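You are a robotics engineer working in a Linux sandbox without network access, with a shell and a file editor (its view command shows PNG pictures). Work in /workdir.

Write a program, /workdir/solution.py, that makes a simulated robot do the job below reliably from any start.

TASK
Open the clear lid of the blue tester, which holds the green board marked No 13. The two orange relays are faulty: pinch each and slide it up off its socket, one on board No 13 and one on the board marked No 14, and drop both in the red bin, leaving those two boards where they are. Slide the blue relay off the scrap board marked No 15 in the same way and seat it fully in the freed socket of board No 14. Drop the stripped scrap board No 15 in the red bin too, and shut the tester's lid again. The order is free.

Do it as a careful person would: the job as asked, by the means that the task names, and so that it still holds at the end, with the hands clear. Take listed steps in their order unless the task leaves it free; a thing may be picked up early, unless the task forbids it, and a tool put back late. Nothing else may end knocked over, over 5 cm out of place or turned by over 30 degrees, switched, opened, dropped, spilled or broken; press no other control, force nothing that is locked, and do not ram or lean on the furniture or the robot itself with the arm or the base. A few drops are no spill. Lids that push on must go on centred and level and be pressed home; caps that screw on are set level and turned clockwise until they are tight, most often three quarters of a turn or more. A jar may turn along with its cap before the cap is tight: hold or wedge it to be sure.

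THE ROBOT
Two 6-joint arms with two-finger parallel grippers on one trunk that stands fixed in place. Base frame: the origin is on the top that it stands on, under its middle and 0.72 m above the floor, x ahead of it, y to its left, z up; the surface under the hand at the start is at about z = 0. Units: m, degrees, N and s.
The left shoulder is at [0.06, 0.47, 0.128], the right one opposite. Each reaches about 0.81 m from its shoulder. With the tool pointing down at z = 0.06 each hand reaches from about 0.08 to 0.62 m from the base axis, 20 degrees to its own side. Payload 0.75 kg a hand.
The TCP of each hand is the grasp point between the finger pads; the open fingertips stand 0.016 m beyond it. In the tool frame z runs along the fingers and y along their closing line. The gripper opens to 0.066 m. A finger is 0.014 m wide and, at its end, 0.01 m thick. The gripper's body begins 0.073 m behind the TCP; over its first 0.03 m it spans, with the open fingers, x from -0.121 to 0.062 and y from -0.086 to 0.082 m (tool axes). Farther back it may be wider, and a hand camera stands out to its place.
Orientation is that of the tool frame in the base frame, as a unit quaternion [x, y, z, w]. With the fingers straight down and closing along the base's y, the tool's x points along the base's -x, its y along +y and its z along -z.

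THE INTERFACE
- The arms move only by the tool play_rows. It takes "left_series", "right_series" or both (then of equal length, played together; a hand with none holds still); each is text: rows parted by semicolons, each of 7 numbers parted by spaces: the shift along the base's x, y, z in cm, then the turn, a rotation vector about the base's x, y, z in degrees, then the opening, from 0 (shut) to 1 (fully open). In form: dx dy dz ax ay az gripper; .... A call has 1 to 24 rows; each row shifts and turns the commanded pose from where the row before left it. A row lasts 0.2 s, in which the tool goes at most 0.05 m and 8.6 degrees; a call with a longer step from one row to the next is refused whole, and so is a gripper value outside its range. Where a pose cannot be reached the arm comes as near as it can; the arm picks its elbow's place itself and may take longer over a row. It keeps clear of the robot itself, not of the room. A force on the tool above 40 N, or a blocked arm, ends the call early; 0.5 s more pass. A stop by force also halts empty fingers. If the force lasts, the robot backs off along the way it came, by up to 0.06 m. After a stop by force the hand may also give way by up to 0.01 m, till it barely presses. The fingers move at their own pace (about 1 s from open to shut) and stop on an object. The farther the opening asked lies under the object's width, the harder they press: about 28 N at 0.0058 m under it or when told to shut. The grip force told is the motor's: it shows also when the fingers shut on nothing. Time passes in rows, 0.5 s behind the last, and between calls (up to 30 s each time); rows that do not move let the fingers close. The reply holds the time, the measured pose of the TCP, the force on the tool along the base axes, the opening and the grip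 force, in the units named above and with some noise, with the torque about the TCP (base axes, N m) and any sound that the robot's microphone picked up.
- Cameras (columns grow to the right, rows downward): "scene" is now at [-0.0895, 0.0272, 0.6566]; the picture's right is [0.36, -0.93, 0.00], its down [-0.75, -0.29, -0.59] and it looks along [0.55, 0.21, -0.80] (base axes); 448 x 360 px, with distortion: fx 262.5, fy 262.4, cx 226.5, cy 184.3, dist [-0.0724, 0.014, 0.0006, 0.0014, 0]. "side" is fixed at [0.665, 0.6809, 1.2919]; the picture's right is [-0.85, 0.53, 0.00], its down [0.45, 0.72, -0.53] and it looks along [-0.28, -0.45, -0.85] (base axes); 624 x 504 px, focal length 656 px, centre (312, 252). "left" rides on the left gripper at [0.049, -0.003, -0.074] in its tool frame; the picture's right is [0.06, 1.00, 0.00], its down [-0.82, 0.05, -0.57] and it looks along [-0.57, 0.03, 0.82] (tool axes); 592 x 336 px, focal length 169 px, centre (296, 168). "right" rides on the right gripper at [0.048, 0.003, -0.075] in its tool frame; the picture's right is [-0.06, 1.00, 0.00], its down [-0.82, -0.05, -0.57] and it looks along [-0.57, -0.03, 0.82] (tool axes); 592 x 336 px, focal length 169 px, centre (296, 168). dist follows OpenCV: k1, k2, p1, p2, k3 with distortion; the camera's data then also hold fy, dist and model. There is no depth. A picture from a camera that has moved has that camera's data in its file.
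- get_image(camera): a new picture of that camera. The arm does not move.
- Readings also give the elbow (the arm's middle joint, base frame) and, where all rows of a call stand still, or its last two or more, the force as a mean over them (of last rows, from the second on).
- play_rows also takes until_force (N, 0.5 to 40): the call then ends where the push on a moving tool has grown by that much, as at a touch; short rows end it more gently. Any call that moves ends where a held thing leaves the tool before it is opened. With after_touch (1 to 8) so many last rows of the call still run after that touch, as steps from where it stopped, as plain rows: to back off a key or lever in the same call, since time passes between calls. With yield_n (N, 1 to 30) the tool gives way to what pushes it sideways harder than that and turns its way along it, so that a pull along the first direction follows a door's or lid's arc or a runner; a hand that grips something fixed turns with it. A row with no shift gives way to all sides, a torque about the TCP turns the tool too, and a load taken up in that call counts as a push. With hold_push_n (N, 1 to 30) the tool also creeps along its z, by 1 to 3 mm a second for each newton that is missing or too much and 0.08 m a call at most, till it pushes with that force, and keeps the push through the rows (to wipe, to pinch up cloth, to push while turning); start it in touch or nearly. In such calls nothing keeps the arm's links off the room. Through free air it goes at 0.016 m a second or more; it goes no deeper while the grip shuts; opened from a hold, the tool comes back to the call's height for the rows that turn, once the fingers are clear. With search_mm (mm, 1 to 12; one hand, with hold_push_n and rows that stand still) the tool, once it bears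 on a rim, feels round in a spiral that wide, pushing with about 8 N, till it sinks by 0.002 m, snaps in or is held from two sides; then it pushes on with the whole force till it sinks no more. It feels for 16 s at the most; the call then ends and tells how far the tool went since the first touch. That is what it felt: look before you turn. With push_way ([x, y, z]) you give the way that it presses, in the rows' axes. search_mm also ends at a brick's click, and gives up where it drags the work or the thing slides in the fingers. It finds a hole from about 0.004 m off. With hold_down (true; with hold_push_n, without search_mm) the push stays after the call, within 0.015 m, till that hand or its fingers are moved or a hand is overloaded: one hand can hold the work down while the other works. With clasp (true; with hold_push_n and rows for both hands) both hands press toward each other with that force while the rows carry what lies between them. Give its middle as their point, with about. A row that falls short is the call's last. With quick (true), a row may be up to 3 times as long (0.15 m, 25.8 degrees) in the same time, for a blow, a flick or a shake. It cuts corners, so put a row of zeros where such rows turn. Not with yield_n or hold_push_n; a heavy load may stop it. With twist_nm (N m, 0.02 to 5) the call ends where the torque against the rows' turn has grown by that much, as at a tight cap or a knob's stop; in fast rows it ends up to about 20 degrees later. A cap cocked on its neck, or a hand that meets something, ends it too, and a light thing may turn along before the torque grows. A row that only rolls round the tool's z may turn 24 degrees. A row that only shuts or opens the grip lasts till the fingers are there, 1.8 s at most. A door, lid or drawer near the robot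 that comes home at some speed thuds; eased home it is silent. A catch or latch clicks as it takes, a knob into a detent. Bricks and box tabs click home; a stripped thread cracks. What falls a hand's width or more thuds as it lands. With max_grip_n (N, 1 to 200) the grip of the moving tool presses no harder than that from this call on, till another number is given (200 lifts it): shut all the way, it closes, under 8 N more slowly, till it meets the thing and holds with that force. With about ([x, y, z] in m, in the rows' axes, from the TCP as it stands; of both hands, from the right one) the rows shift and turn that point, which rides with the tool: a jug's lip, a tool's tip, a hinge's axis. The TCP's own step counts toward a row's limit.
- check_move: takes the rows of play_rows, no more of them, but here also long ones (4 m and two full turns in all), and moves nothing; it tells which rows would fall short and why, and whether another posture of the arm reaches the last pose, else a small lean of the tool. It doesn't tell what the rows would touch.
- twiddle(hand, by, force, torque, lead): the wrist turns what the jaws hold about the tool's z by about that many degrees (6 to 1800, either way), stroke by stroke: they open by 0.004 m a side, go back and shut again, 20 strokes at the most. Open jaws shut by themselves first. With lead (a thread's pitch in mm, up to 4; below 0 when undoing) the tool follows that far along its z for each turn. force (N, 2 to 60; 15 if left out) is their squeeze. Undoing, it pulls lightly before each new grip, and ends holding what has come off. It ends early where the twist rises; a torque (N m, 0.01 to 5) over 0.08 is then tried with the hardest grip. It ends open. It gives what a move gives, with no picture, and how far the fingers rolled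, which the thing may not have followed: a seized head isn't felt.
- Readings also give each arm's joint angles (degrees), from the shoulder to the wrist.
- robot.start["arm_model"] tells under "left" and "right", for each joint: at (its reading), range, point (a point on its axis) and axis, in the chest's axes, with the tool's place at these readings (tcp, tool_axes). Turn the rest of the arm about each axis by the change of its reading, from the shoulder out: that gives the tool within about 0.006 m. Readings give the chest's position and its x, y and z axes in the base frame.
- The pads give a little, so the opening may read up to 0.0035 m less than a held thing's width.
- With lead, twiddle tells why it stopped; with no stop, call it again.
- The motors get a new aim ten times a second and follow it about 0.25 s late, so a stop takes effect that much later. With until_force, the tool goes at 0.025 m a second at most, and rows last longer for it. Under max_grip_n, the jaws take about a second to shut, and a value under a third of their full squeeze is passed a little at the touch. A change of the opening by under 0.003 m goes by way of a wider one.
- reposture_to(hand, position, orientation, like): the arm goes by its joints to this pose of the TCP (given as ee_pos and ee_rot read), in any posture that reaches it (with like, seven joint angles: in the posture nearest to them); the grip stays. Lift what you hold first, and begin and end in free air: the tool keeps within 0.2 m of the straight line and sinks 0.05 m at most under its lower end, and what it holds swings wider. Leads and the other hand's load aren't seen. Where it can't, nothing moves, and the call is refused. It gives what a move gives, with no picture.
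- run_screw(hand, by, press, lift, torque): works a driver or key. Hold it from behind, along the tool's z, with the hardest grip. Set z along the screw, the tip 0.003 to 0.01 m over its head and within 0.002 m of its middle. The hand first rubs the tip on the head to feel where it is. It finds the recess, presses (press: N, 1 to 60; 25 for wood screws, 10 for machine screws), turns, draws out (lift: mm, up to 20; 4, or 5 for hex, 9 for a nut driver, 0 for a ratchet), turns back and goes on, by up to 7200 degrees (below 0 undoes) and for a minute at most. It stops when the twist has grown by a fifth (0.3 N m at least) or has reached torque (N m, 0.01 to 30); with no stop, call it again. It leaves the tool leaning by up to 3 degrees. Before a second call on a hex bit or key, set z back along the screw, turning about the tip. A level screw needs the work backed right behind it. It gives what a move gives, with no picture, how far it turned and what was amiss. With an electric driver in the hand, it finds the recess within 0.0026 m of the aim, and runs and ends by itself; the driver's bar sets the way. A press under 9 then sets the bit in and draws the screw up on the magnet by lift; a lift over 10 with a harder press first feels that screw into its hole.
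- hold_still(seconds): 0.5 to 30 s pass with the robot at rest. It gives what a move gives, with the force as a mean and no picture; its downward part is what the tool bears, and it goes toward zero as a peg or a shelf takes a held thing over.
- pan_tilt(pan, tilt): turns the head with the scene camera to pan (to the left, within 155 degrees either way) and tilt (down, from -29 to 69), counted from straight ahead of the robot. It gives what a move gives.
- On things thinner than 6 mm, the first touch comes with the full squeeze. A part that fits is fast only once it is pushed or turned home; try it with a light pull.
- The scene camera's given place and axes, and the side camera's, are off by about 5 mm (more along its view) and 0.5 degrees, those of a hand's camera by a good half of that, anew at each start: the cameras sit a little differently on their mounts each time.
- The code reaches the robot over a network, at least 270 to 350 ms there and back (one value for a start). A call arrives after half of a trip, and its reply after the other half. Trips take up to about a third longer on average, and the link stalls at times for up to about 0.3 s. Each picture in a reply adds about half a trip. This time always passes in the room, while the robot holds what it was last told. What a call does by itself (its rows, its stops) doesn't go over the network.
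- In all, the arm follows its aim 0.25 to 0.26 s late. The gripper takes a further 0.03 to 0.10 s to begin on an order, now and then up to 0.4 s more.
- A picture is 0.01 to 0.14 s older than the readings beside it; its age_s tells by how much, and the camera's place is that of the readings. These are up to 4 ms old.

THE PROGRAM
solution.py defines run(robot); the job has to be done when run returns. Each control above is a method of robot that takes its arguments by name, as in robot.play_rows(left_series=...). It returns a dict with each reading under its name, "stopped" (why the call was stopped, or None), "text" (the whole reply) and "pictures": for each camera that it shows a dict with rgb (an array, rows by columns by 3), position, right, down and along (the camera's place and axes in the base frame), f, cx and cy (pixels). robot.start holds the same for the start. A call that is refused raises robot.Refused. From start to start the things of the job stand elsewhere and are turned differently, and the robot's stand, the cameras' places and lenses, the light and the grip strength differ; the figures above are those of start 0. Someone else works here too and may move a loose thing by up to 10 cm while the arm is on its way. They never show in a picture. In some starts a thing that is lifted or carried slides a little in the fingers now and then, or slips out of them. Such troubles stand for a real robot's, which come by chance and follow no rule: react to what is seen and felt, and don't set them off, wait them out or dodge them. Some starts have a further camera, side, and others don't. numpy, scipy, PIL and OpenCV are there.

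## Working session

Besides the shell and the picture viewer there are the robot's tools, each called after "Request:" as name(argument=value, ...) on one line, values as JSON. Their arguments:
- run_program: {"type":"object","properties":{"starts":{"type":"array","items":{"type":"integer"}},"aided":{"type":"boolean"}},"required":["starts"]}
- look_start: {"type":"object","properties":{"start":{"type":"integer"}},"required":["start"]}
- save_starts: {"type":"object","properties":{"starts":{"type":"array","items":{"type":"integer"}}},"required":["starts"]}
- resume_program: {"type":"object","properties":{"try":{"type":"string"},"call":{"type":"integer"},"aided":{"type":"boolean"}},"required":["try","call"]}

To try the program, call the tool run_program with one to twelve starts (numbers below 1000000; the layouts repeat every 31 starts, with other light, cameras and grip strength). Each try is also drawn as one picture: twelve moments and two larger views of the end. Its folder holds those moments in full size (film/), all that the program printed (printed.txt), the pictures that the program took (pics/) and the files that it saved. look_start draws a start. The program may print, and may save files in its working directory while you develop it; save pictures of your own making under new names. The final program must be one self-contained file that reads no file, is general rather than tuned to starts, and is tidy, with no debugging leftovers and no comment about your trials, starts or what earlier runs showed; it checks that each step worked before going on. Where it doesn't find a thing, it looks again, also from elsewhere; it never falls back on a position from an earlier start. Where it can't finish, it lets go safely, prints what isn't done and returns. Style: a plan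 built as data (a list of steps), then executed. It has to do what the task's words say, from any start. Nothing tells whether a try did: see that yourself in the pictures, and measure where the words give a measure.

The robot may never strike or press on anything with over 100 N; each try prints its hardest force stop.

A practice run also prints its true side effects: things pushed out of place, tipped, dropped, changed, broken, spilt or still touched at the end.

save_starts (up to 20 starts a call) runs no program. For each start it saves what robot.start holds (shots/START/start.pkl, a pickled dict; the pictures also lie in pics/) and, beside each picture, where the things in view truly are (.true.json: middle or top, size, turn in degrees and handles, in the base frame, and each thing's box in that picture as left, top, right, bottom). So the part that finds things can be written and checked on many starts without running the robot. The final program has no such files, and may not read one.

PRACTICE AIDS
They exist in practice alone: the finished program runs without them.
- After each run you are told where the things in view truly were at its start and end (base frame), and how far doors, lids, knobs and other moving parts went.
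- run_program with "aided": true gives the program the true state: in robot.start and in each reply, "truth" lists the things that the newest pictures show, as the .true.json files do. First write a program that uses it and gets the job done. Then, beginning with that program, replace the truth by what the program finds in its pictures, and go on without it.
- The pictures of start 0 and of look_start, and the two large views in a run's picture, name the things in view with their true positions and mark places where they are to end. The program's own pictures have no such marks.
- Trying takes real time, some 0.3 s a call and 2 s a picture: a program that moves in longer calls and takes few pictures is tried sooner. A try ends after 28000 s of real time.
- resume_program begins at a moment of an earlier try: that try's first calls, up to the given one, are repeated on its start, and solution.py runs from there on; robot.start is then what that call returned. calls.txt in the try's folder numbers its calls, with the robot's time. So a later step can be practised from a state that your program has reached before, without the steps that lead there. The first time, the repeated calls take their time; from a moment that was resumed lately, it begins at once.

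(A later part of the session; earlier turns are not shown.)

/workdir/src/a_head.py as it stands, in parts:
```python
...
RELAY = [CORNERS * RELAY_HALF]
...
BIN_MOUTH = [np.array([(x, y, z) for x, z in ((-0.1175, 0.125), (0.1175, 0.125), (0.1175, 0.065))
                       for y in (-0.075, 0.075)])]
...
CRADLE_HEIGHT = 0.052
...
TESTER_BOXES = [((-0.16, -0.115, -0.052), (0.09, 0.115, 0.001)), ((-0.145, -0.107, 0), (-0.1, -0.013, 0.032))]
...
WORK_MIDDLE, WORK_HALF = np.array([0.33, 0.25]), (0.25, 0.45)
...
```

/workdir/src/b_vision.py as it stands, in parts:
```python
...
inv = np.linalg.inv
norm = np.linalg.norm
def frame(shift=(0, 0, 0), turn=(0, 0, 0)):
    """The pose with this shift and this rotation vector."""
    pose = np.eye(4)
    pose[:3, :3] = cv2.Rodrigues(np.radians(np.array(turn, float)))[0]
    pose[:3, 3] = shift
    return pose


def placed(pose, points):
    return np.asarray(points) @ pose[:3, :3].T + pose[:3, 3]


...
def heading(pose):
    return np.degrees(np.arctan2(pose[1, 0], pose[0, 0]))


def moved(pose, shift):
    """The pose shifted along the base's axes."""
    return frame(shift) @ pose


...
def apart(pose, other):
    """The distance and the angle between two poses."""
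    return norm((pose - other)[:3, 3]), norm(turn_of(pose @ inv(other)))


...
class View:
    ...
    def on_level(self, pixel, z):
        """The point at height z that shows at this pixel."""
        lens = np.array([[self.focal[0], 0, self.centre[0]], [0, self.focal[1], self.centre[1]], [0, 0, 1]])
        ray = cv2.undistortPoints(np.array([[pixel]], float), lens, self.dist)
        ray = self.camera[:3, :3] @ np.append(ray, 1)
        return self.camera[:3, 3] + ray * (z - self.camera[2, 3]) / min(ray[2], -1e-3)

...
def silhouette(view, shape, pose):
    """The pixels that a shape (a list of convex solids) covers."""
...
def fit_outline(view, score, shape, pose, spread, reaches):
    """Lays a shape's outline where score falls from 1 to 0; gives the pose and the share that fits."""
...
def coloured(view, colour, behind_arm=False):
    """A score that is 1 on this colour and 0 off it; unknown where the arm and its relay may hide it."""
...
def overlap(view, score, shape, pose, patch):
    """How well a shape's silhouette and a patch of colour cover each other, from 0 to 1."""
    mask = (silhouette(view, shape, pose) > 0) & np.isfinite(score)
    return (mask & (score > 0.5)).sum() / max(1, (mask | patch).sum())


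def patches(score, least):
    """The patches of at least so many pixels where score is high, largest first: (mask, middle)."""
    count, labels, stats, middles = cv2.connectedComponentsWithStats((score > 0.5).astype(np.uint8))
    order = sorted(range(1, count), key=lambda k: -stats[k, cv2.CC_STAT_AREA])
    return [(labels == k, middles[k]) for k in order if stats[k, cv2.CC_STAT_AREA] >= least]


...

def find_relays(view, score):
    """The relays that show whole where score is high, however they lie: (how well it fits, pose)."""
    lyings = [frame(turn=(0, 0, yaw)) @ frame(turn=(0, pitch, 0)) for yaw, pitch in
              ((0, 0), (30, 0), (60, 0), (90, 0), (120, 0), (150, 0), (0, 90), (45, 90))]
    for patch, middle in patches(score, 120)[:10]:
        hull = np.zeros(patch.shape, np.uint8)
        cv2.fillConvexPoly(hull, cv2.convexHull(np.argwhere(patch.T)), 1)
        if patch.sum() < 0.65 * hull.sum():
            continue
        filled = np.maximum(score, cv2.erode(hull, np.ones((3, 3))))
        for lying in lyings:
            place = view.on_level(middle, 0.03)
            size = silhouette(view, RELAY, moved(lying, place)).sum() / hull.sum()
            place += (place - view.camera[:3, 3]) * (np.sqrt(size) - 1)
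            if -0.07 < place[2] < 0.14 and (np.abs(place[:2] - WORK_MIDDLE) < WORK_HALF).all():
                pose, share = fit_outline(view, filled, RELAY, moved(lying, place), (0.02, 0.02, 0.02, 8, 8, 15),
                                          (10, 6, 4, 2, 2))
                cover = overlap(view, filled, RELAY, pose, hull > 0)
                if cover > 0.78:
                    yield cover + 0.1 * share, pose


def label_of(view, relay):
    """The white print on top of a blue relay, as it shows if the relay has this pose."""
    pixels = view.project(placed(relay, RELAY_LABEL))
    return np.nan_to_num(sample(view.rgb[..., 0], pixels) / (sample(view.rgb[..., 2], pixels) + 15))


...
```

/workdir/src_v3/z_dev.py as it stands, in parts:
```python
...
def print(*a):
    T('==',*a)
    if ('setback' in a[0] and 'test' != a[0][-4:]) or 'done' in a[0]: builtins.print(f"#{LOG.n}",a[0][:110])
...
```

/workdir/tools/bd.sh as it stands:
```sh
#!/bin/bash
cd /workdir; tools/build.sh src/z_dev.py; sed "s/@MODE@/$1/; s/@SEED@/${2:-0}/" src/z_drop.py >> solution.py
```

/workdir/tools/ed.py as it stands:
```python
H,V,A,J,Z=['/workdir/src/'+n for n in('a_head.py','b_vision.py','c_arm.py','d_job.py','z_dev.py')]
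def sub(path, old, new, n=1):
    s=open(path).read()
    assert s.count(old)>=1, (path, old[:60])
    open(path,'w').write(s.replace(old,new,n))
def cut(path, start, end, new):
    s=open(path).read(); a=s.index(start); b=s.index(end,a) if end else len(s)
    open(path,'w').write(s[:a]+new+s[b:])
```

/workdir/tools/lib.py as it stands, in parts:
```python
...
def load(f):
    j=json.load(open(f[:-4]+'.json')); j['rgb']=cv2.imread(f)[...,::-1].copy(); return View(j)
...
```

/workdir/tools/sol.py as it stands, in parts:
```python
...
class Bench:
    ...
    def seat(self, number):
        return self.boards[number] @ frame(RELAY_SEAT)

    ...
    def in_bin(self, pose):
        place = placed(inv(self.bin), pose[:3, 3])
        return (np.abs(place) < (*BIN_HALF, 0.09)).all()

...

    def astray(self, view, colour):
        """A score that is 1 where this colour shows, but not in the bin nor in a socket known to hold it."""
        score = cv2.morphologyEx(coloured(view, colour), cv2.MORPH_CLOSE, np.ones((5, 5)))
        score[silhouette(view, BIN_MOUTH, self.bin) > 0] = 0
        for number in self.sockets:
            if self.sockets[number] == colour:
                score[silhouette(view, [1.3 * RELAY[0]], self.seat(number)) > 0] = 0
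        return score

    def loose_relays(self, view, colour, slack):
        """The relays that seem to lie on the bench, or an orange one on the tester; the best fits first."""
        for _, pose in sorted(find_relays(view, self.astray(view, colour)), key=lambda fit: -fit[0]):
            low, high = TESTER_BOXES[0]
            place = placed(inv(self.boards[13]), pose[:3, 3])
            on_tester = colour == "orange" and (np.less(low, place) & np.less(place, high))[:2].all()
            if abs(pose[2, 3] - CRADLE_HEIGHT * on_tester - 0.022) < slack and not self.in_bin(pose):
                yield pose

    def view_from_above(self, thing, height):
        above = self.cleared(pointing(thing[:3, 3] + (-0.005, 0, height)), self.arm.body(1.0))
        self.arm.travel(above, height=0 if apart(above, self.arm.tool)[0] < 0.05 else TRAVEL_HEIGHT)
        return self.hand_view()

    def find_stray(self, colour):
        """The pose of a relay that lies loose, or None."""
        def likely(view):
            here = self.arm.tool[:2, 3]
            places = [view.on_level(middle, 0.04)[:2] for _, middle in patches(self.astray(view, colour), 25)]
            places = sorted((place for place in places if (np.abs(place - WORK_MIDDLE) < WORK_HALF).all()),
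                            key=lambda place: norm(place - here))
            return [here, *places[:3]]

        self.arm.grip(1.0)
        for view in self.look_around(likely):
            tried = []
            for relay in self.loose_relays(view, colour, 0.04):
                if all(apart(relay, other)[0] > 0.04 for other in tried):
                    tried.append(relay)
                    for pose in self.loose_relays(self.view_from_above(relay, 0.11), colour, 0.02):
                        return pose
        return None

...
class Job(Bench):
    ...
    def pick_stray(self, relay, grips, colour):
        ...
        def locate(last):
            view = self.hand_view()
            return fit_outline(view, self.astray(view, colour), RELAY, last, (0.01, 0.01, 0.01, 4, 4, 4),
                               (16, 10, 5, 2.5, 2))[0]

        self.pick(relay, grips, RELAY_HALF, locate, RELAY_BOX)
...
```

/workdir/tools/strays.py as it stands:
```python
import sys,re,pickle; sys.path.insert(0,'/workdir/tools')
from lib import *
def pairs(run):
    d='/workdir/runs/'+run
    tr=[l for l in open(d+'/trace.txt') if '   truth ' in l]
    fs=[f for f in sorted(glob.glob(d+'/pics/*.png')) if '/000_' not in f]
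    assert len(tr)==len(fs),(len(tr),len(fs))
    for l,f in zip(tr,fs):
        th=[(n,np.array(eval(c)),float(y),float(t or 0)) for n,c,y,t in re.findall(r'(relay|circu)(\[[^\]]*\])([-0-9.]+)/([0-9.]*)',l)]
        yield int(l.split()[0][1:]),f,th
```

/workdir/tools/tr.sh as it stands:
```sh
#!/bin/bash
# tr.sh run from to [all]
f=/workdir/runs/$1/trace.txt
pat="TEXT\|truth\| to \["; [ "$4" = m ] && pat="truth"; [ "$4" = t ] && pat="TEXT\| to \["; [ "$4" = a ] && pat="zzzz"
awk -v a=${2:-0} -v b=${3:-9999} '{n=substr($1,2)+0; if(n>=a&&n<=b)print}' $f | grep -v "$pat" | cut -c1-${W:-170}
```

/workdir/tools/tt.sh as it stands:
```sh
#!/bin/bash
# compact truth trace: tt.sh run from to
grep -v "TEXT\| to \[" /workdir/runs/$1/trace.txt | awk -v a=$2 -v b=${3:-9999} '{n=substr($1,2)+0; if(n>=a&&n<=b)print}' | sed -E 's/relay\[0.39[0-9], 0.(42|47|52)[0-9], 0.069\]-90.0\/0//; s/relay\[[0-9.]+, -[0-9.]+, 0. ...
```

View /workdir/view/a.png

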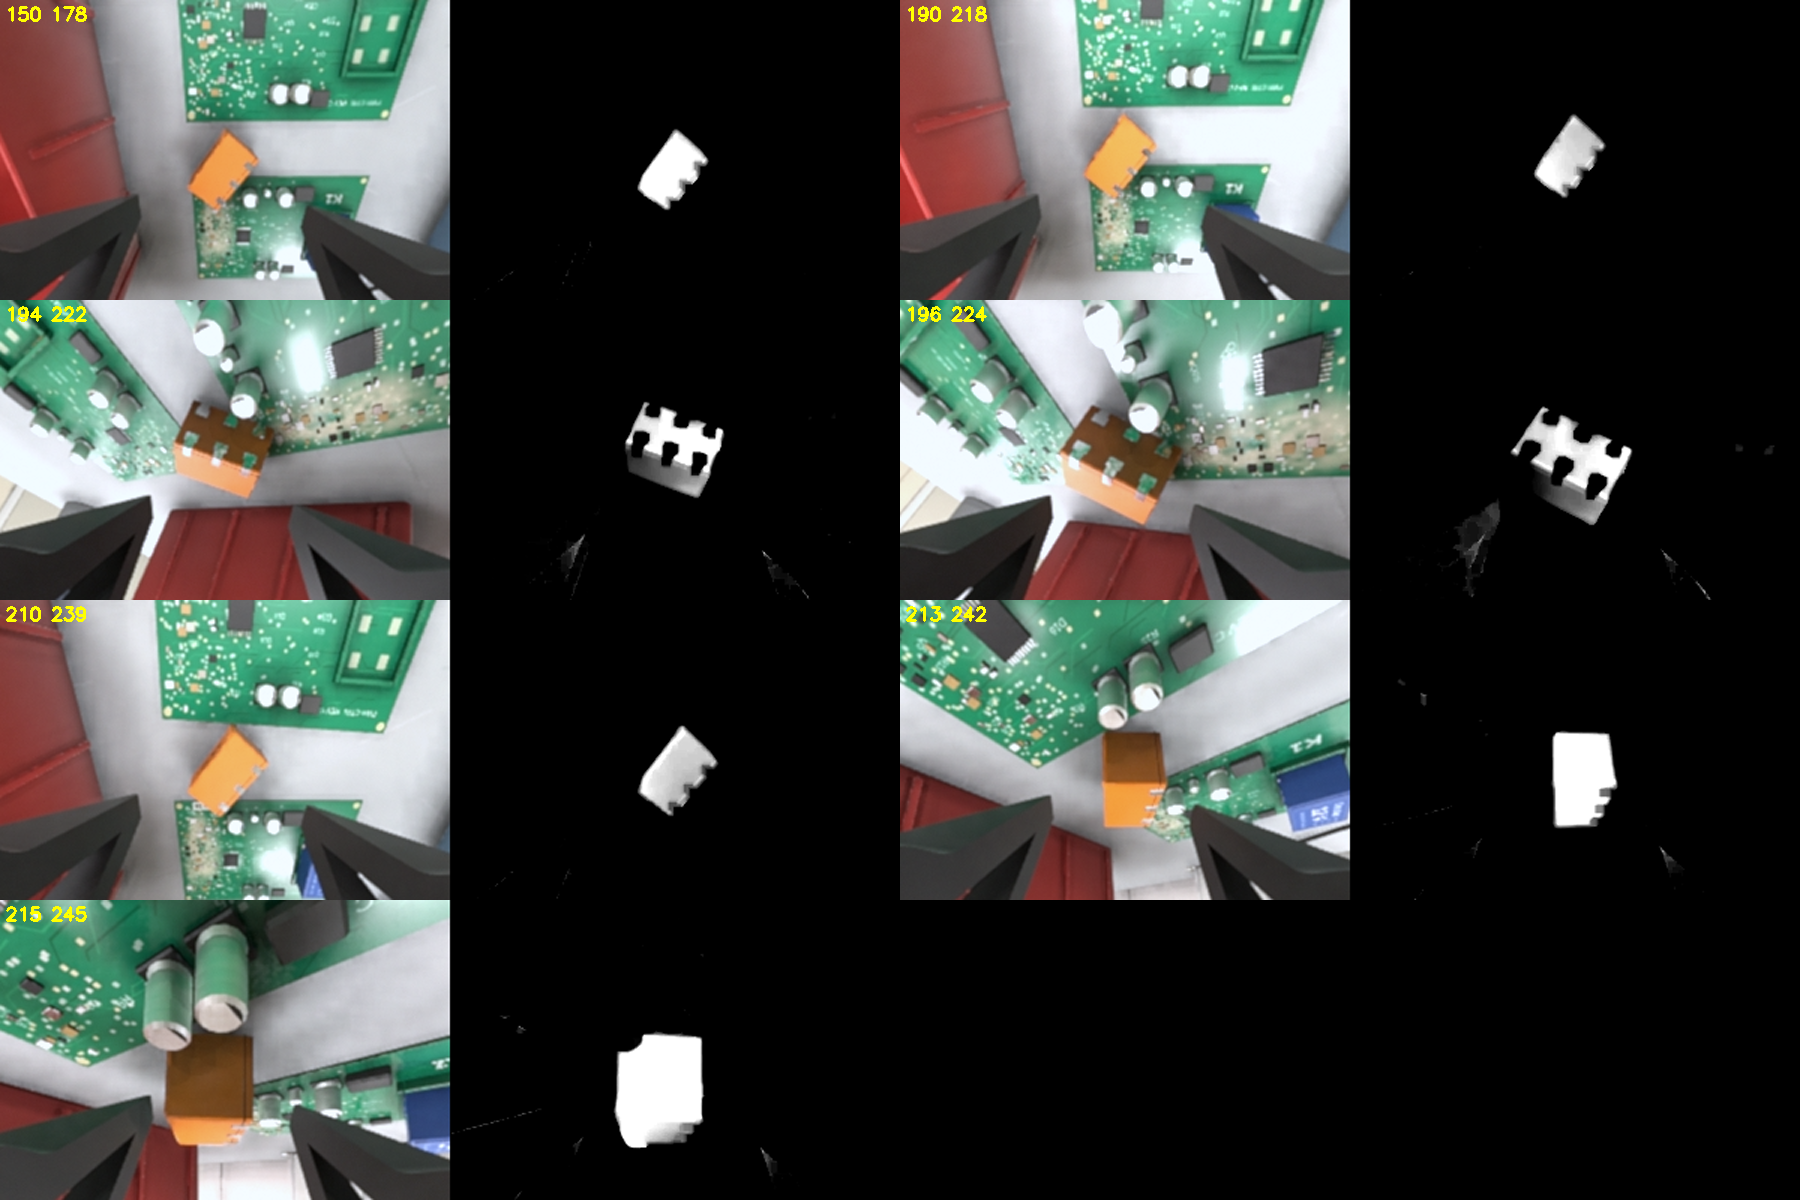

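```bash
cd /workdir; cat > /tmp/e3.py <<'E'
from ed import *
cut(V,'def find_relays(','def label_of(','''def solid(score):
    """The score with its nearly convex patches filled out, over a relay's pins and print and to its pale edge."""
    score = cv2.morphologyEx(score, cv2.MORPH_CLOSE, np.ones((5, 5)))
    for patch, _ in patches(score, 100):
        hull = np.zeros(patch.shape, np.uint8)
        cv2.fillConvexPoly(hull, cv2.convexHull(np.argwhere(patch.T)), 1)
        if patch.sum() > 0.65 * hull.sum():
            score = np.maximum(score, hull)
    return (score + cv2.dilate(score, np.ones((3, 3)))) / 2


def find_relays(view, score):
    """The poses of relays that show whole where score is high, however they lie; the likeliest first."""
    lyings = [frame(turn=(0, 0, yaw)) @ frame(turn=(0, pitch, 0)) for yaw, pitch in
              ((0, 0), (30, 0), (60, 0), (90, 0), (120, 0), (150, 0), (0, 90), (45, 90))]
    fits = []
    for (patch, middle), lying in itertools.product(patches(score, 150)[:10], lyings):
        place = view.on_level(middle, 0.03)
        size = silhouette(view, RELAY, moved(lying, place)).sum() / patch.sum()
        place += (place - view.camera[:3, 3]) * (np.sqrt(size) - 1)
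        if -0.07 < place[2] < 0.14 and (np.abs(place[:2] - WORK_MIDDLE) < WORK_HALF).all():
            pose, share = fit_outline(view, score, RELAY, moved(lying, place), (0.02, 0.02, 0.02, 5, 5, 15),
                                      (10, 6, 4, 2, 2))
            cover = overlap(view, score, RELAY, pose, patch)
            if cover > 0.78:
                fits.append((cover + 0.1 * share - 0.1 * norm(pose[2, :3] - lying[2, :3]), pose))
    return [pose for _, pose in sorted(fits, key=lambda fit: -fit[0])]


''')
cut(J,'    def astray(','    def view_from_above(','''    def astray(self, view, colour):
        """A score that is 1 where this colour shows, but not in the bin nor in a socket known to hold it."""
        score = coloured(view, colour)
        score[silhouette(view, BIN_MOUTH, self.bin) > 0] = 0
        for number in self.sockets:
            if self.sockets[number] == colour:
                score[silhouette(view, [1.3 * RELAY[0]], self.seat(number)) > 0] = 0
        return solid(score)

    def rested(self, view, relay, colour):
        """A relay's pose, slid along the line of sight until it lies on the bench or (if orange) the tester."""
        low, high = TESTER_BOXES[0]
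        place = placed(inv(self.boards[13]), relay[:3, 3])
        on_tester = colour == "orange" and (np.less(low, place) & np.less(place, high))[:2].all()
        gap = placed(relay, RELAY[0])[:, 2].min() - CRADLE_HEIGHT * on_tester
        sight = relay[:3, 3] - view.camera[:3, 3]
        return moved(relay, sight / sight[2] * (np.clip(gap, -0.003, 0.008) - gap))

    def loose_relays(self, view, colour, slack):
        """The poses of the relays that seem to lie outside the bin, with at most this slack in their distance."""
        for seen in find_relays(view, self.astray(view, colour)):
            relay = self.rested(view, seen, colour)
            if apart(relay, seen)[0] < slack and not self.in_bin(relay):
                yield relay

''')
sub(J,'self.view_from_above(relay, 0.11), colour, 0.02)','self.view_from_above(relay, 0.11), colour, 0.015)')
sub(J,'''            return fit_outline(view, self.astray(view, colour), RELAY, last, (0.01, 0.01, 0.01, 4, 4, 4),
                               (16, 10, 5, 2.5, 2))[0]
''','''            seen, _ = fit_outline(view, self.astray(view, colour), RELAY, last, (0.01, 0.01, 0.01, 2, 2, 2),
                                  (16, 10, 5, 2.5, 2))
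            return self.rested(view, seen, colour)
''')
E
tools/py /tmp/e3.py; tools/build.sh src/z_dev.py; cat > /tmp/c9.py <<'E'
from strays import *
for d in sorted(glob.glob('/workdir/runs/016_*')):
    run=d.split('/')[-1]; st={int(l.split()[0][1:]) for l in open(d+'/trace.txt') if ' stray [' in l}
    for n,f,th in pairs(run):
        if n not in st: continue
        v=load(f); r=find_relays(v,solid(coloured(v,'orange')))
        T=[t for t in th if t[0]=='relay']
        t=min(T,key=lambda t:norm(t[1][:2]-v.camera[:2,3]-(0.045,0)))
        r=[p for p in r if norm(p[:3,3]-t[1])<0.04]
        print(run[9:],n,'%.0f/%.0f z%.0f'%((t[2]+90)%180,t[3],t[1][2]*1000),*(('%s h%.0f up%s'%(np.int32(1000*(p[:3,3]-t[1])),heading(p)%180,np.int32(57*p[2,:2])) for p in r[:1])),flush=True)
E
tools/py /tmp/c9.py
```

```text
19 59 5/0 z69 [-4  1  4] h9 up[-2  6]
19 86 30/88 z72 [-3  1  3] h35 up[-12   0]
19 150 90/92 z17 [2 9 0] h146 up[-5 -1]
19 160 90/92 z17 [ 2  8 -4] h145 up[6 2]
19 170 90/92 z17 [1 9 0] h145 up[2 1]
19 180 90/92 z17 [ 2  9 -2] h146 up[5 2]
19 190 90/92 z17 [ 2  9 -3] h145 up[6 2]
19 210 113/90 z16 [ 2  9 -2] h145 up[-3  0]
28 57 3/3 z16 [ 2 -5  3] h3 up[5 8]
28 82 48/15 z19 [ 2 -5  6] h47 up[0 0]
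28 147 0/7 z20 [ 2 -7  4] h180 up[5 7]
28 173 84/90 z16 [ 1 -9  9] h83 up[-3 -6]
29 59 174/1 z71 [-3 -8 -1] h172 up[ 1 11]
29 85 120/2 z16 [-6 -2  2] h119 up[-2  0]
3 63 2/90 z18 [0 3 6] h170 up[0 0]
3 154 163/89 z27 [-1  4 11] h86 up[-56   9]
4 59 90/90 z16 [3 4 0] h1 up[-2  7]
4 149 179/0 z17 [0 3 9] h180 up[4 1]
4 177 1/0 z17 [0 2 6] h1 up[-2  7]
5 56 0/0 z15 [ 9  2 -3] h176 up[ 2 -2]
5 82 139/0 z17 [9 0 0] h134 up[-6 -2]
5 106 60/90 z17 [ 8  2 -2] h148 up[ 2 -4]
5 172 6/0 z17 [8 0 0] h3 up[5 9]
5 197 0/180 z17 [ 8 -2  2] h177 up[-4  6]
7 58 179/180 z15 [ 5  0 -5] h175 up[-1  5]
8 62 159/0 z72 [-11   0  38] h131 up[-56   6]
8 88 0/93 z18 [0 0 6] h30 up[-6  1]
8 151 79/3 z16 [-2 -4 18] h81 up[ 2 -3]
```

```bash
cd /workdir; tools/bd.sh board
```

```text
(no output)
```

Request:
run_program(starts=[1,2,6,9,12,26], aided=true)

```text
start 1: the program ran to its end; ended at 1758 s after 354 calls; force stops 0; side effects: blue relay was dropped, not set down; picture: runs/017_start1/film.png
truly, at the start (base frame, m): tester lid middle [0.386, 0.37, 0.089], turned to -0.0 degrees (shut 0.0, open 85.0); relay middle [0.392, 0.422, 0.069], turned -90.0 degrees; reject bin middle [0.335, -0.09, 0.063], turned 100.0 degrees; relay middle [0.222, 0.152, 0.017], turned -90.0 degrees; relay middle [0.382, 0.152, 0.017], turned -90.0 degrees; relay socket of board No 14 top [0.222, 0.152, 0.002], turned -90.0 degrees; circuit board middle [0.38, 0.1, 0.01], turned -90.0 degrees; lid middle [0.43, -0.52, 0.236], turned -90.0 degrees; deionised water bottle middle [0.43, -0.52, 0.122], turned -90.0 degrees; tester power switch middle [0.267, 0.285, 0.071], turned to 0.0 degrees (shut 0.0, open 90.0); tester start button middle [0.267, 0.335, 0.061], slid to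 -0.0 (shut 0.0, open 0.004); circuit board middle [0.39, 0.37, 0.062], turned -90.0 degrees; board tester middle [0.355, 0.37, 0.035], turned -90.0 degrees; antistatic brush middle [0.27, -0.55, 0.018], turned -90.0 degrees; spare gripper jaw middle [0.26, -0.46, 0.006], turned -90.0 degrees; stock bin middle [0.315, -0.295, 0.063], turned -90.0 degrees
truly, at the end (base frame, m): tester lid middle [0.386, 0.37, 0.089], turned to -0.0 degrees (shut 0.0, open 85.0); relay middle [0.392, 0.422, 0.069], turned -90.0 degrees; reject bin middle [0.335, -0.09, 0.063], turned 100.0 degrees; relay middle [0.222, 0.152, 0.017], turned -90.0 degrees; relay middle [0.357, -0.051, 0.019], turned -28.0 degrees; relay socket of board No 14 top [0.222, 0.152, 0.002], turned -90.0 degrees; circuit board middle [0.346, -0.106, 0.035], turned -170.0 degrees; lid middle [0.43, -0.52, 0.236], turned -90.0 degrees; deionised water bottle middle [0.43, -0.52, 0.122], turned -90.0 degrees; board tester plug middle [0.558, 0.05, 0.046], turned -90.0 degrees; circuit board middle [0.22, 0.1, 0.01], turned -90.0 degrees; antistatic brush middle [0.27, -0.55, 0.018], turned -90.0 degrees; spare gripper jaw middle [0.26, -0.46, 0.006], turned -90.0 degrees; stock bin middle [0.315, -0.295, 0.063], turned -90.0 degrees; board tester cord middle [0.513, 0.148, 0.009]; loader magazine door middle [0.662, -0.117, 0.303], turned to 0.0 degrees (shut 0.0, open 90.0)
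truly, parts that move: tester lid turns from 0 (shut) to 85 (open) degrees: -0 at the start, -0 to -0 on the way, -0 at the end; tester power switch turns from 0 (shut) to 90 (open) degrees: 0 at the start, 0 to 0 on the way, 0 at the end; tester start button slides from 0 (shut) to 4 (open) mm: -0 at the start, -0 to -0 on the way, -0 at the end; loader magazine door turns from 0 (shut) to 90 (open) degrees: 0 at the start, 0 to 0 on the way, 0 at the end
#51 REL 0.56 z0.18 [0.346, -0.106, 0.035]-170.0/22 [0.22, 0.1, 0.01]-90.0/0
#75   setback: board No 15 was not found
#98   setback: board No 15 was not found
#121   setback: board No 15 was not found
#144   setback: board No 15 was not found
#167   setback: board No 15 was not found
#190   setback: board No 15 was not found
#213   setback: board No 15 was not found
#236   setback: board No 15 was not found
#259   setback: board No 15 was not found
#282   setback: board No 15 was not found
#305   setback: board No 15 was not found
#328   setback: board No 15 was not found
#351   setback: board No 15 was not found
#354 Not done: drop board No 15 in the bin

start 2: the program ran to its end; ended at 1479 s after 334 calls; force stops 0; side effects: blue relay was dropped, not set down; picture: runs/017_start2/film.png
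truly, at the start (base frame, m): tester lid middle [0.386, 0.37, 0.089], turned to -0.0 degrees (shut 0.0, open 85.0); relay middle [0.392, 0.422, 0.069], turned -90.0 degrees; reject bin middle [0.406, -0.095, 0.063], turned 85.0 degrees; relay middle [0.222, 0.152, 0.017], turned -90.0 degrees; relay middle [0.382, 0.152, 0.017], turned -90.0 degrees; relay socket of board No 14 top [0.222, 0.152, 0.002], turned -90.0 degrees; circuit board middle [0.38, 0.1, 0.01], turned -90.0 degrees; lid middle [0.43, -0.52, 0.236], turned -90.0 degrees; deionised water bottle middle [0.43, -0.52, 0.122], turned -90.0 degrees; tester power switch middle [0.267, 0.285, 0.071], turned to 0.0 degrees (shut 0.0, open 90.0); tester start button middle [0.267, 0.335, 0.061], slid to -0.0 (shut 0.0, open 0.004); antistatic brush middle [0.27, -0.55, 0.018], turned -90.0 degrees; spare gripper jaw middle [0.26, -0.46, 0.006], turned -90.0 degrees; stock bin middle [0.315, -0.295, 0.063], turned -90.0 degrees; circuit board middle [0.39, 0.37, 0.062], turned -90.0 degrees; relay middle [0.29, -0.321, 0.019], turned -92.0 degrees
truly, at the end (base frame, m): tester lid middle [0.386, 0.37, 0.089], turned to -0.0 degrees (shut 0.0, open 85.0); relay middle [0.392, 0.422, 0.069], turned -90.0 degrees; reject bin middle [0.406, -0.096, 0.063], turned 85.0 degrees; relay middle [0.222, 0.152, 0.017], turned -90.0 degrees; relay middle [0.47, -0.127, 0.019], turned -8.0 degrees; relay socket of board No 14 top [0.222, 0.152, 0.002], turned -90.0 degrees; circuit board middle [0.316, 0.009, 0.06], turned 176.0 degrees; lid middle [0.43, -0.52, 0.236], turned -90.0 degrees; deionised water bottle middle [0.43, -0.52, 0.122], turned -90.0 degrees; board tester plug middle [0.558, 0.05, 0.046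], turned -90.0 degrees; circuit board middle [0.22, 0.1, 0.01], turned -90.0 degrees; antistatic brush middle [0.27, -0.55, 0.018], turned -90.0 degrees; spare gripper jaw middle [0.26, -0.46, 0.006], turned -90.0 degrees; board tester cord middle [0.513, 0.148, 0.009]; loader magazine door middle [0.662, -0.117, 0.303], turned to 0.0 degrees (shut 0.0, open 90.0); stock bin middle [0.315, -0.295, 0.063], turned -90.0 degrees
truly, parts that move: tester lid turns from 0 (shut) to 85 (open) degrees: -0 at the start, -0 to -0 on the way, -0 at the end; tester power switch turns from 0 (shut) to 90 (open) degrees: 0 at the start, 0 to 0 on the way, 0 at the end; tester start button slides from 0 (shut) to 4 (open) mm: -0 at the start, -0 to -0 on the way, -0 at the end; loader magazine door turns from 0 (shut) to 90 (open) degrees: 0 at the start, 0 to 0 on the way, 0 at the end
#52 REL 0.11 z0.18 [0.381, 0.079, 0.01]-100.0/0 [0.22, 0.1, 0.01]-90.0/0
#74 REL 0.45 z0.18 [0.316, 0.009, 0.06]176.0/77 [0.22, 0.1, 0.01]-90.0/0
#96   setback: board No 15 was not found
#119   setback: board No 15 was not found
#140   setback: board No 15 was not found
#161   setback: board No 15 was not found
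#182   setback: board No 15 was not found
#205   setback: board No 15 was not found
#226   setback: board No 15 was not found
#247   setback: board No 15 was not found
#268   setback: board No 15 was not found
#289   setback: board No 15 was not found
#310   setback: board No 15 was not found
#331   setback: board No 15 was not found
#334 Not done: drop board No 15 in the bin

start 6: the program crashed; ended at 120 s after 34 calls; force stops 0; side effects: none; picture: runs/017_start6/film.png
truly, at the start (base frame, m): tester lid middle [0.386, 0.42, 0.089], turned to -0.0 degrees (shut 0.0, open 85.0); relay middle [0.392, 0.472, 0.069], turned -90.0 degrees; reject bin middle [0.198, -0.067, 0.063], turned 84.0 degrees; relay middle [0.222, 0.202, 0.017], turned -90.0 degrees; relay middle [0.382, 0.202, 0.017], turned -90.0 degrees; relay socket of board No 14 top [0.222, 0.202, 0.002], turned -90.0 degrees; circuit board middle [0.38, 0.15, 0.01], turned -90.0 degrees; lid middle [0.43, -0.47, 0.236], turned -90.0 degrees; deionised water bottle middle [0.43, -0.47, 0.122], turned -90.0 degrees; tester start button middle [0.267, 0.385, 0.061], slid to -0.0 (shut 0.0, open 0.004); tester power switch middle [0.267, 0.335, 0.071], turned to 0.0 degrees (shut 0.0, open 90.0); antistatic brush middle [0.27, -0.5, 0.018], turned -90.0 degrees; circuit board middle [0.39, 0.42, 0.062], turned -90.0 degrees; spare gripper jaw middle [0.26, -0.41, 0.006], turned -90.0 degrees; board tester middle [0.355, 0.42, 0.035], turned -90.0 degrees; circuit board middle [0.435, -0.66, 0.064], turned -90.0 degrees
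truly, at the end (base frame, m): tester lid middle [0.386, 0.42, 0.089], turned to -0.0 degrees (shut 0.0, open 85.0); relay middle [0.392, 0.472, 0.069], turned -90.0 degrees; reject bin middle [0.198, -0.067, 0.063], turned 84.0 degrees; relay middle [0.222, 0.202, 0.017], turned -90.0 degrees; relay middle [0.366, 0.147, 0.025], turned -92.0 degrees; relay socket of board No 14 top [0.222, 0.202, 0.002], turned -90.0 degrees; circuit board middle [0.379, 0.151, 0.01], turned -90.0 degrees; lid middle [0.43, -0.47, 0.236], turned -90.0 degrees; circuit board middle [0.22, 0.15, 0.01], turned -90.0 degrees; tester power switch middle [0.267, 0.335, 0.071], turned to 0.0 degrees (shut 0.0, open 90.0); board tester plug middle [0.558, 0.1, 0.046], turned -90.0 degrees; board tester cord middle [0.513, 0.198, 0.009]; deionised water bottle middle [0.43, -0.47, 0.122], turned -90.0 degrees; tester start button middle [0.267, 0.385, 0.061], slid to -0.0 (shut 0.0, open 0.004); antistatic brush middle [0.27, -0.5, 0.018], turned -90.0 degrees; spare gripper jaw middle [0.26, -0.41, 0.006], turned -90.0 degrees
truly, parts that move: tester lid turns from 0 (shut) to 85 (open) degrees: -0 at the start, -0 to -0 on the way, -0 at the end; tester start button slides from 0 (shut) to 4 (open) mm: -0 at the start, -0 to -0 on the way, -0 at the end; tester power switch turns from 0 (shut) to 90 (open) degrees: 0 at the start, 0 to 0 on the way, 0 at the end
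#30   setback: stopped in row 11 (left hand): the held thing left the tool; the commanded pose is now the measured
Traceback (most recent call last):
  File "solution.py", line 1315, in run
    def run(robot): _run(Proxy(robot))
                    ~~~~^^^^^^^^^^^^^^
  File "solution.py", line 1268, in run
    if not job.perform(*step):
           ~~~~~~~~~~~^^^^^^^
  File "solution.py", line 1240, in perform
    step(self, *arguments)
    ~~~~^^^^^^^^^^^^^^^^^^
  File "solution.py", line 1350, in strip
    job.pull_relay(15); job.carry_over_bin(lambda: job.along_bin((0,0,0))@pointing((0,0,0.19))); job.let_go(0.012)
    ~~~~~~~~~~~~~~^^^^
  File "solution.py", line 1021, in pull_relay
    colour = self.sockets[number]
             ~~~~~~~~~~~~^^^^^^^^
KeyError: 15

start 9: the program ran to its end; ended at 1475 s after 330 calls; force stops 0; side effects: blue relay was dropped, not set down; picture: runs/017_start9/film.png
truly, at the start (base frame, m): tester lid middle [0.386, 0.42, 0.089], turned to -0.0 degrees (shut 0.0, open 85.0); relay middle [0.392, 0.472, 0.069], turned -90.0 degrees; reject bin middle [0.354, -0.062, 0.063], turned 91.0 degrees; relay middle [0.222, 0.202, 0.017], turned -90.0 degrees; relay middle [0.382, 0.202, 0.017], turned -90.0 degrees; relay socket of board No 14 top [0.222, 0.202, 0.002], turned -90.0 degrees; circuit board middle [0.38, 0.15, 0.01], turned -90.0 degrees; lid middle [0.43, -0.47, 0.236], turned -90.0 degrees; deionised water bottle middle [0.43, -0.47, 0.122], turned -90.0 degrees; antistatic brush middle [0.27, -0.5, 0.018], turned -90.0 degrees; tester power switch middle [0.267, 0.335, 0.071], turned to 0.0 degrees (shut 0.0, open 90.0); tester start button middle [0.267, 0.385, 0.061], slid to -0.0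 (shut 0.0, open 0.004); spare gripper jaw middle [0.26, -0.41, 0.006], turned -90.0 degrees; circuit board middle [0.435, -0.66, 0.064], turned -90.0 degrees; stock bin middle [0.315, -0.245, 0.063], turned -90.0 degrees; relay middle [0.29, -0.271, 0.019], turned -92.0 degrees
truly, at the end (base frame, m): tester lid middle [0.386, 0.42, 0.089], turned to -0.0 degrees (shut 0.0, open 85.0); relay middle [0.392, 0.472, 0.069], turned -90.0 degrees; reject bin middle [0.354, -0.062, 0.063], turned 91.0 degrees; relay middle [0.222, 0.202, 0.017], turned -90.0 degrees; relay middle [0.416, -0.073, 0.029], turned -35.0 degrees; relay socket of board No 14 top [0.222, 0.202, 0.002], turned -90.0 degrees; circuit board middle [0.313, 0.036, 0.06], turned -179.0 degrees; lid middle [0.43, -0.47, 0.236], turned -90.0 degrees; deionised water bottle middle [0.43, -0.47, 0.122], turned -90.0 degrees; antistatic brush middle [0.27, -0.5, 0.018], turned -90.0 degrees; board tester plug middle [0.558, 0.1, 0.046], turned -90.0 degrees; loader magazine door middle [0.662, -0.067, 0.303], turned to 0.0 degrees (shut 0.0, open 90.0); circuit board middle [0.22, 0.15, 0.01], turned -90.0 degrees; spare gripper jaw middle [0.26, -0.41, 0.006], turned -90.0 degrees; relay middle [0.365, -0.219, 0.019], turned -84.0 degrees; relay middle [0.285, -0.217, 0.019], turned -100.0 degrees
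truly, parts that move: tester lid turns from 0 (shut) to 85 (open) degrees: -0 at the start, -0 to -0 on the way, -0 at the end; tester power switch turns from 0 (shut) to 90 (open) degrees: 0 at the start, 0 to 0 on the way, 0 at the end; tester start button slides from 0 (shut) to 4 (open) mm: -0 at the start, -0 to -0 on the way, -0 at the end; loader magazine door turns from 0 (shut) to 90 (open) degrees: 0 at the start, 0 to 0 on the way, 0 at the end
#53 REL 0.56 z0.18 [0.313, 0.036, 0.06]-179.0/76 [0.22, 0.15, 0.01]-90.0/0
#75   setback: board No 15 was not found
#96   setback: board No 15 was not found
#117   setback: board No 15 was not found
#138   setback: board No 15 was not found
#159   setback: board No 15 was not found
#180   setback: board No 15 was not found
#201   setback: board No 15 was not found
#222   setback: board No 15 was not found
#243   setback: board No 15 was not found
#264   setback: board No 15 was not found
#285   setback: board No 15 was not found
#306   setback: board No 15 was not found
#327   setback: board No 15 was not found
#330 Not done: drop board No 15 in the bin

start 12: the program ran to its end; ended at 551 s after 185 calls; force stops 0; side effects: blue relay was dropped, not set down; picture: runs/017_start12/film.png
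truly, at the start (base frame, m): tester lid middle [0.386, 0.47, 0.089], turned to -0.0 degrees (shut 0.0, open 85.0); relay middle [0.392, 0.522, 0.069], turned -90.0 degrees; reject bin middle [0.441, -0.016, 0.063], turned 84.0 degrees; relay middle [0.222, 0.252, 0.017], turned -90.0 degrees; relay middle [0.382, 0.252, 0.017], turned -90.0 degrees; relay socket of board No 14 top [0.222, 0.252, 0.002], turned -90.0 degrees; circuit board middle [0.38, 0.2, 0.01], turned -90.0 degrees; lid middle [0.43, -0.42, 0.236], turned -90.0 degrees; tester power switch middle [0.267, 0.385, 0.071], turned to 0.0 degrees (shut 0.0, open 90.0); deionised water bottle middle [0.43, -0.42, 0.122], turned -90.0 degrees; tester start button middle [0.267, 0.435, 0.061], slid to -0.0 (shut 0.0, open 0.004); circuit board middle [0.39, 0.47, 0.062], turned -90.0 degrees; antistatic brush middle [0.27, -0.45, 0.018], turned -90.0 degrees; board tester middle [0.355, 0.47, 0.035], turned -90.0 degrees; circuit board middle [0.435, -0.61, 0.064], turned -90.0 degrees; spare gripper jaw middle [0.26, -0.36, 0.006], turned -90.0 degrees
truly, at the end (base frame, m): tester lid middle [0.386, 0.47, 0.089], turned to -0.0 degrees (shut 0.0, open 85.0); relay middle [0.392, 0.522, 0.069], turned -90.0 degrees; reject bin middle [0.441, -0.017, 0.063], turned 84.0 degrees; relay middle [0.222, 0.252, 0.017], turned -90.0 degrees; relay middle [0.52, -0.05, 0.029], turned 173.0 degrees; relay socket of board No 14 top [0.222, 0.252, 0.002], turned -90.0 degrees; circuit board middle [0.442, 0.137, 0.01], turned -96.0 degrees; board tester plug middle [0.558, 0.15, 0.046], turned -90.0 degrees; board tester cord middle [0.513, 0.248, 0.009]; lid middle [0.43, -0.42, 0.236], turned -90.0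 degrees; deionised water bottle middle [0.43, -0.42, 0.122], turned -90.0 degrees; loader magazine door middle [0.662, -0.017, 0.303], turned to 0.0 degrees (shut 0.0, open 90.0); antistatic brush middle [0.27, -0.45, 0.018], turned -90.0 degrees; circuit board middle [0.22, 0.2, 0.01], turned -90.0 degrees; tester power switch middle [0.267, 0.385, 0.071], turned to 0.0 degrees (shut 0.0, open 90.0); circuit board middle [0.435, -0.61, 0.064], turned -90.0 degrees
truly, parts that move: tester lid turns from 0 (shut) to 85 (open) degrees: -0 at the start, -0 to -0 on the way, -0 at the end; tester power switch turns from 0 (shut) to 90 (open) degrees: 0 at the start, 0 to 0 on the way, 0 at the end; tester start button slides from 0 (shut) to 4 (open) mm: -0 at the start, -0 to -0 on the way, -0 at the end; loader magazine door turns from 0 (shut) to 90 (open) degrees: 0 at the start, 0 to 0 on the way, 0 at the end
#51 REL 0.38 z0.18 [0.442, 0.137, 0.01]-96.0/0 [0.22, 0.2, 0.01]-90.0/0
#62   setback: the thing lies elsewhere than it did
#72   setback: the thing lies elsewhere than it did
#82   setback: the thing lies elsewhere than it did
#92   setback: the thing lies elsewhere than it did
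#102   setback: the thing lies elsewhere than it did
#112   setback: the thing lies elsewhere than it did
#122   setback: the thing lies elsewhere than it did
#132   setback: the thing lies elsewhere than it did
#142   setback: the thing lies elsewhere than it did
#152   setback: the thing lies elsewhere than it did
#162   setback: the thing lies elsewhere than it did
#172   setback: the thing lies elsewhere than it did
#182   setback: the thing lies elsewhere than it did
#185 Not done: drop board No 15 in the bin

start 26: the program ran to its end; ended at 1644 s after 330 calls; force stops 0; side effects: blue relay was dropped, not set down; picture: runs/017_start26/film.png
truly, at the start (base frame, m): tester lid middle [0.386, 0.37, 0.089], turned to -0.0 degrees (shut 0.0, open 85.0); relay middle [0.392, 0.422, 0.069], turned -90.0 degrees; reject bin middle [0.262, -0.125, 0.063], turned 88.0 degrees; relay middle [0.222, 0.152, 0.017], turned -90.0 degrees; relay middle [0.382, 0.152, 0.017], turned -90.0 degrees; relay socket of board No 14 top [0.222, 0.152, 0.002], turned -90.0 degrees; circuit board middle [0.38, 0.1, 0.01], turned -90.0 degrees; lid middle [0.43, -0.52, 0.236], turned -90.0 degrees; deionised water bottle middle [0.43, -0.52, 0.122], turned -90.0 degrees; tester start button middle [0.267, 0.335, 0.061], slid to -0.0 (shut 0.0, open 0.004); tester power switch middle [0.267, 0.285, 0.071], turned to 0.0 degrees (shut 0.0, open 90.0); circuit board middle [0.39, 0.37, 0.062], turned -90.0 degrees; board tester middle [0.355, 0.37, 0.035], turned -90.0 degrees; antistatic brush middle [0.27, -0.55, 0.018], turned -90.0 degrees; spare gripper jaw middle [0.26, -0.46, 0.006], turned -90.0 degrees; stock bin middle [0.315, -0.295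, 0.063], turned -90.0 degrees
truly, at the end (base frame, m): tester lid middle [0.386, 0.37, 0.089], turned to -0.0 degrees (shut 0.0, open 85.0); relay middle [0.392, 0.422, 0.069], turned -90.0 degrees; reject bin middle [0.262, -0.125, 0.063], turned 88.0 degrees; relay middle [0.222, 0.152, 0.017], turned -90.0 degrees; relay middle [0.307, -0.111, 0.019], turned -141.0 degrees; relay socket of board No 14 top [0.222, 0.152, 0.002], turned -90.0 degrees; circuit board middle [0.247, -0.023, 0.059], turned 178.0 degrees; lid middle [0.43, -0.52, 0.236], turned -90.0 degrees; deionised water bottle middle [0.43, -0.52, 0.122], turned -90.0 degrees; board tester plug middle [0.558, 0.05, 0.046], turned -90.0 degrees; circuit board middle [0.22, 0.1, 0.01], turned -90.0 degrees; antistatic brush middle [0.27, -0.55, 0.018], turned -90.0 degrees; spare gripper jaw middle [0.26, -0.46, 0.006], turned -90.0 degrees; stock bin middle [0.315, -0.295, 0.063], turned -90.0 degrees; loader magazine door middle [0.662, -0.117, 0.303], turned to 0.0 degrees (shut 0.0, open 90.0); relay middle [0.29, -0.321, 0.019], turned -92.0 degrees
truly, parts that move: tester lid turns from 0 (shut) to 85 (open) degrees: -0 at the start, -0 to -0 on the way, -0 at the end; tester start button slides from 0 (shut) to 4 (open) mm: -0 at the start, -0 to -0 on the way, -0 at the end; tester power switch turns from 0 (shut) to 90 (open) degrees: 0 at the start, 0 to 0 on the way, 0 at the end; loader magazine door turns from 0 (shut) to 90 (open) degrees: 0 at the start, 0 to 0 on the way, 0 at the end
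#51   setback: the fingers are empty
#72 REL 0.13 z0.17 [0.365, 0.061, 0.01]-110.0/0 [0.22, 0.1, 0.01]-90.0/0
#95 REL 0.46 z0.17 [0.247, -0.023, 0.059]178.0/73 [0.22, 0.1, 0.01]-90.0/0
#117   setback: board No 15 was not found
#138   setback: board No 15 was not found
#159   setback: board No 15 was not found
#180   setback: board No 15 was not found
#201   setback: board No 15 was not found
#222   setback: board No 15 was not found
#243   setback: board No 15 was not found
#264   setback: board No 15 was not found
#285   setback: board No 15 was not found
#306   setback: board No 15 was not found
#327   setback: board No 15 was not found
#330 Not done: drop board No 15 in the bin
```

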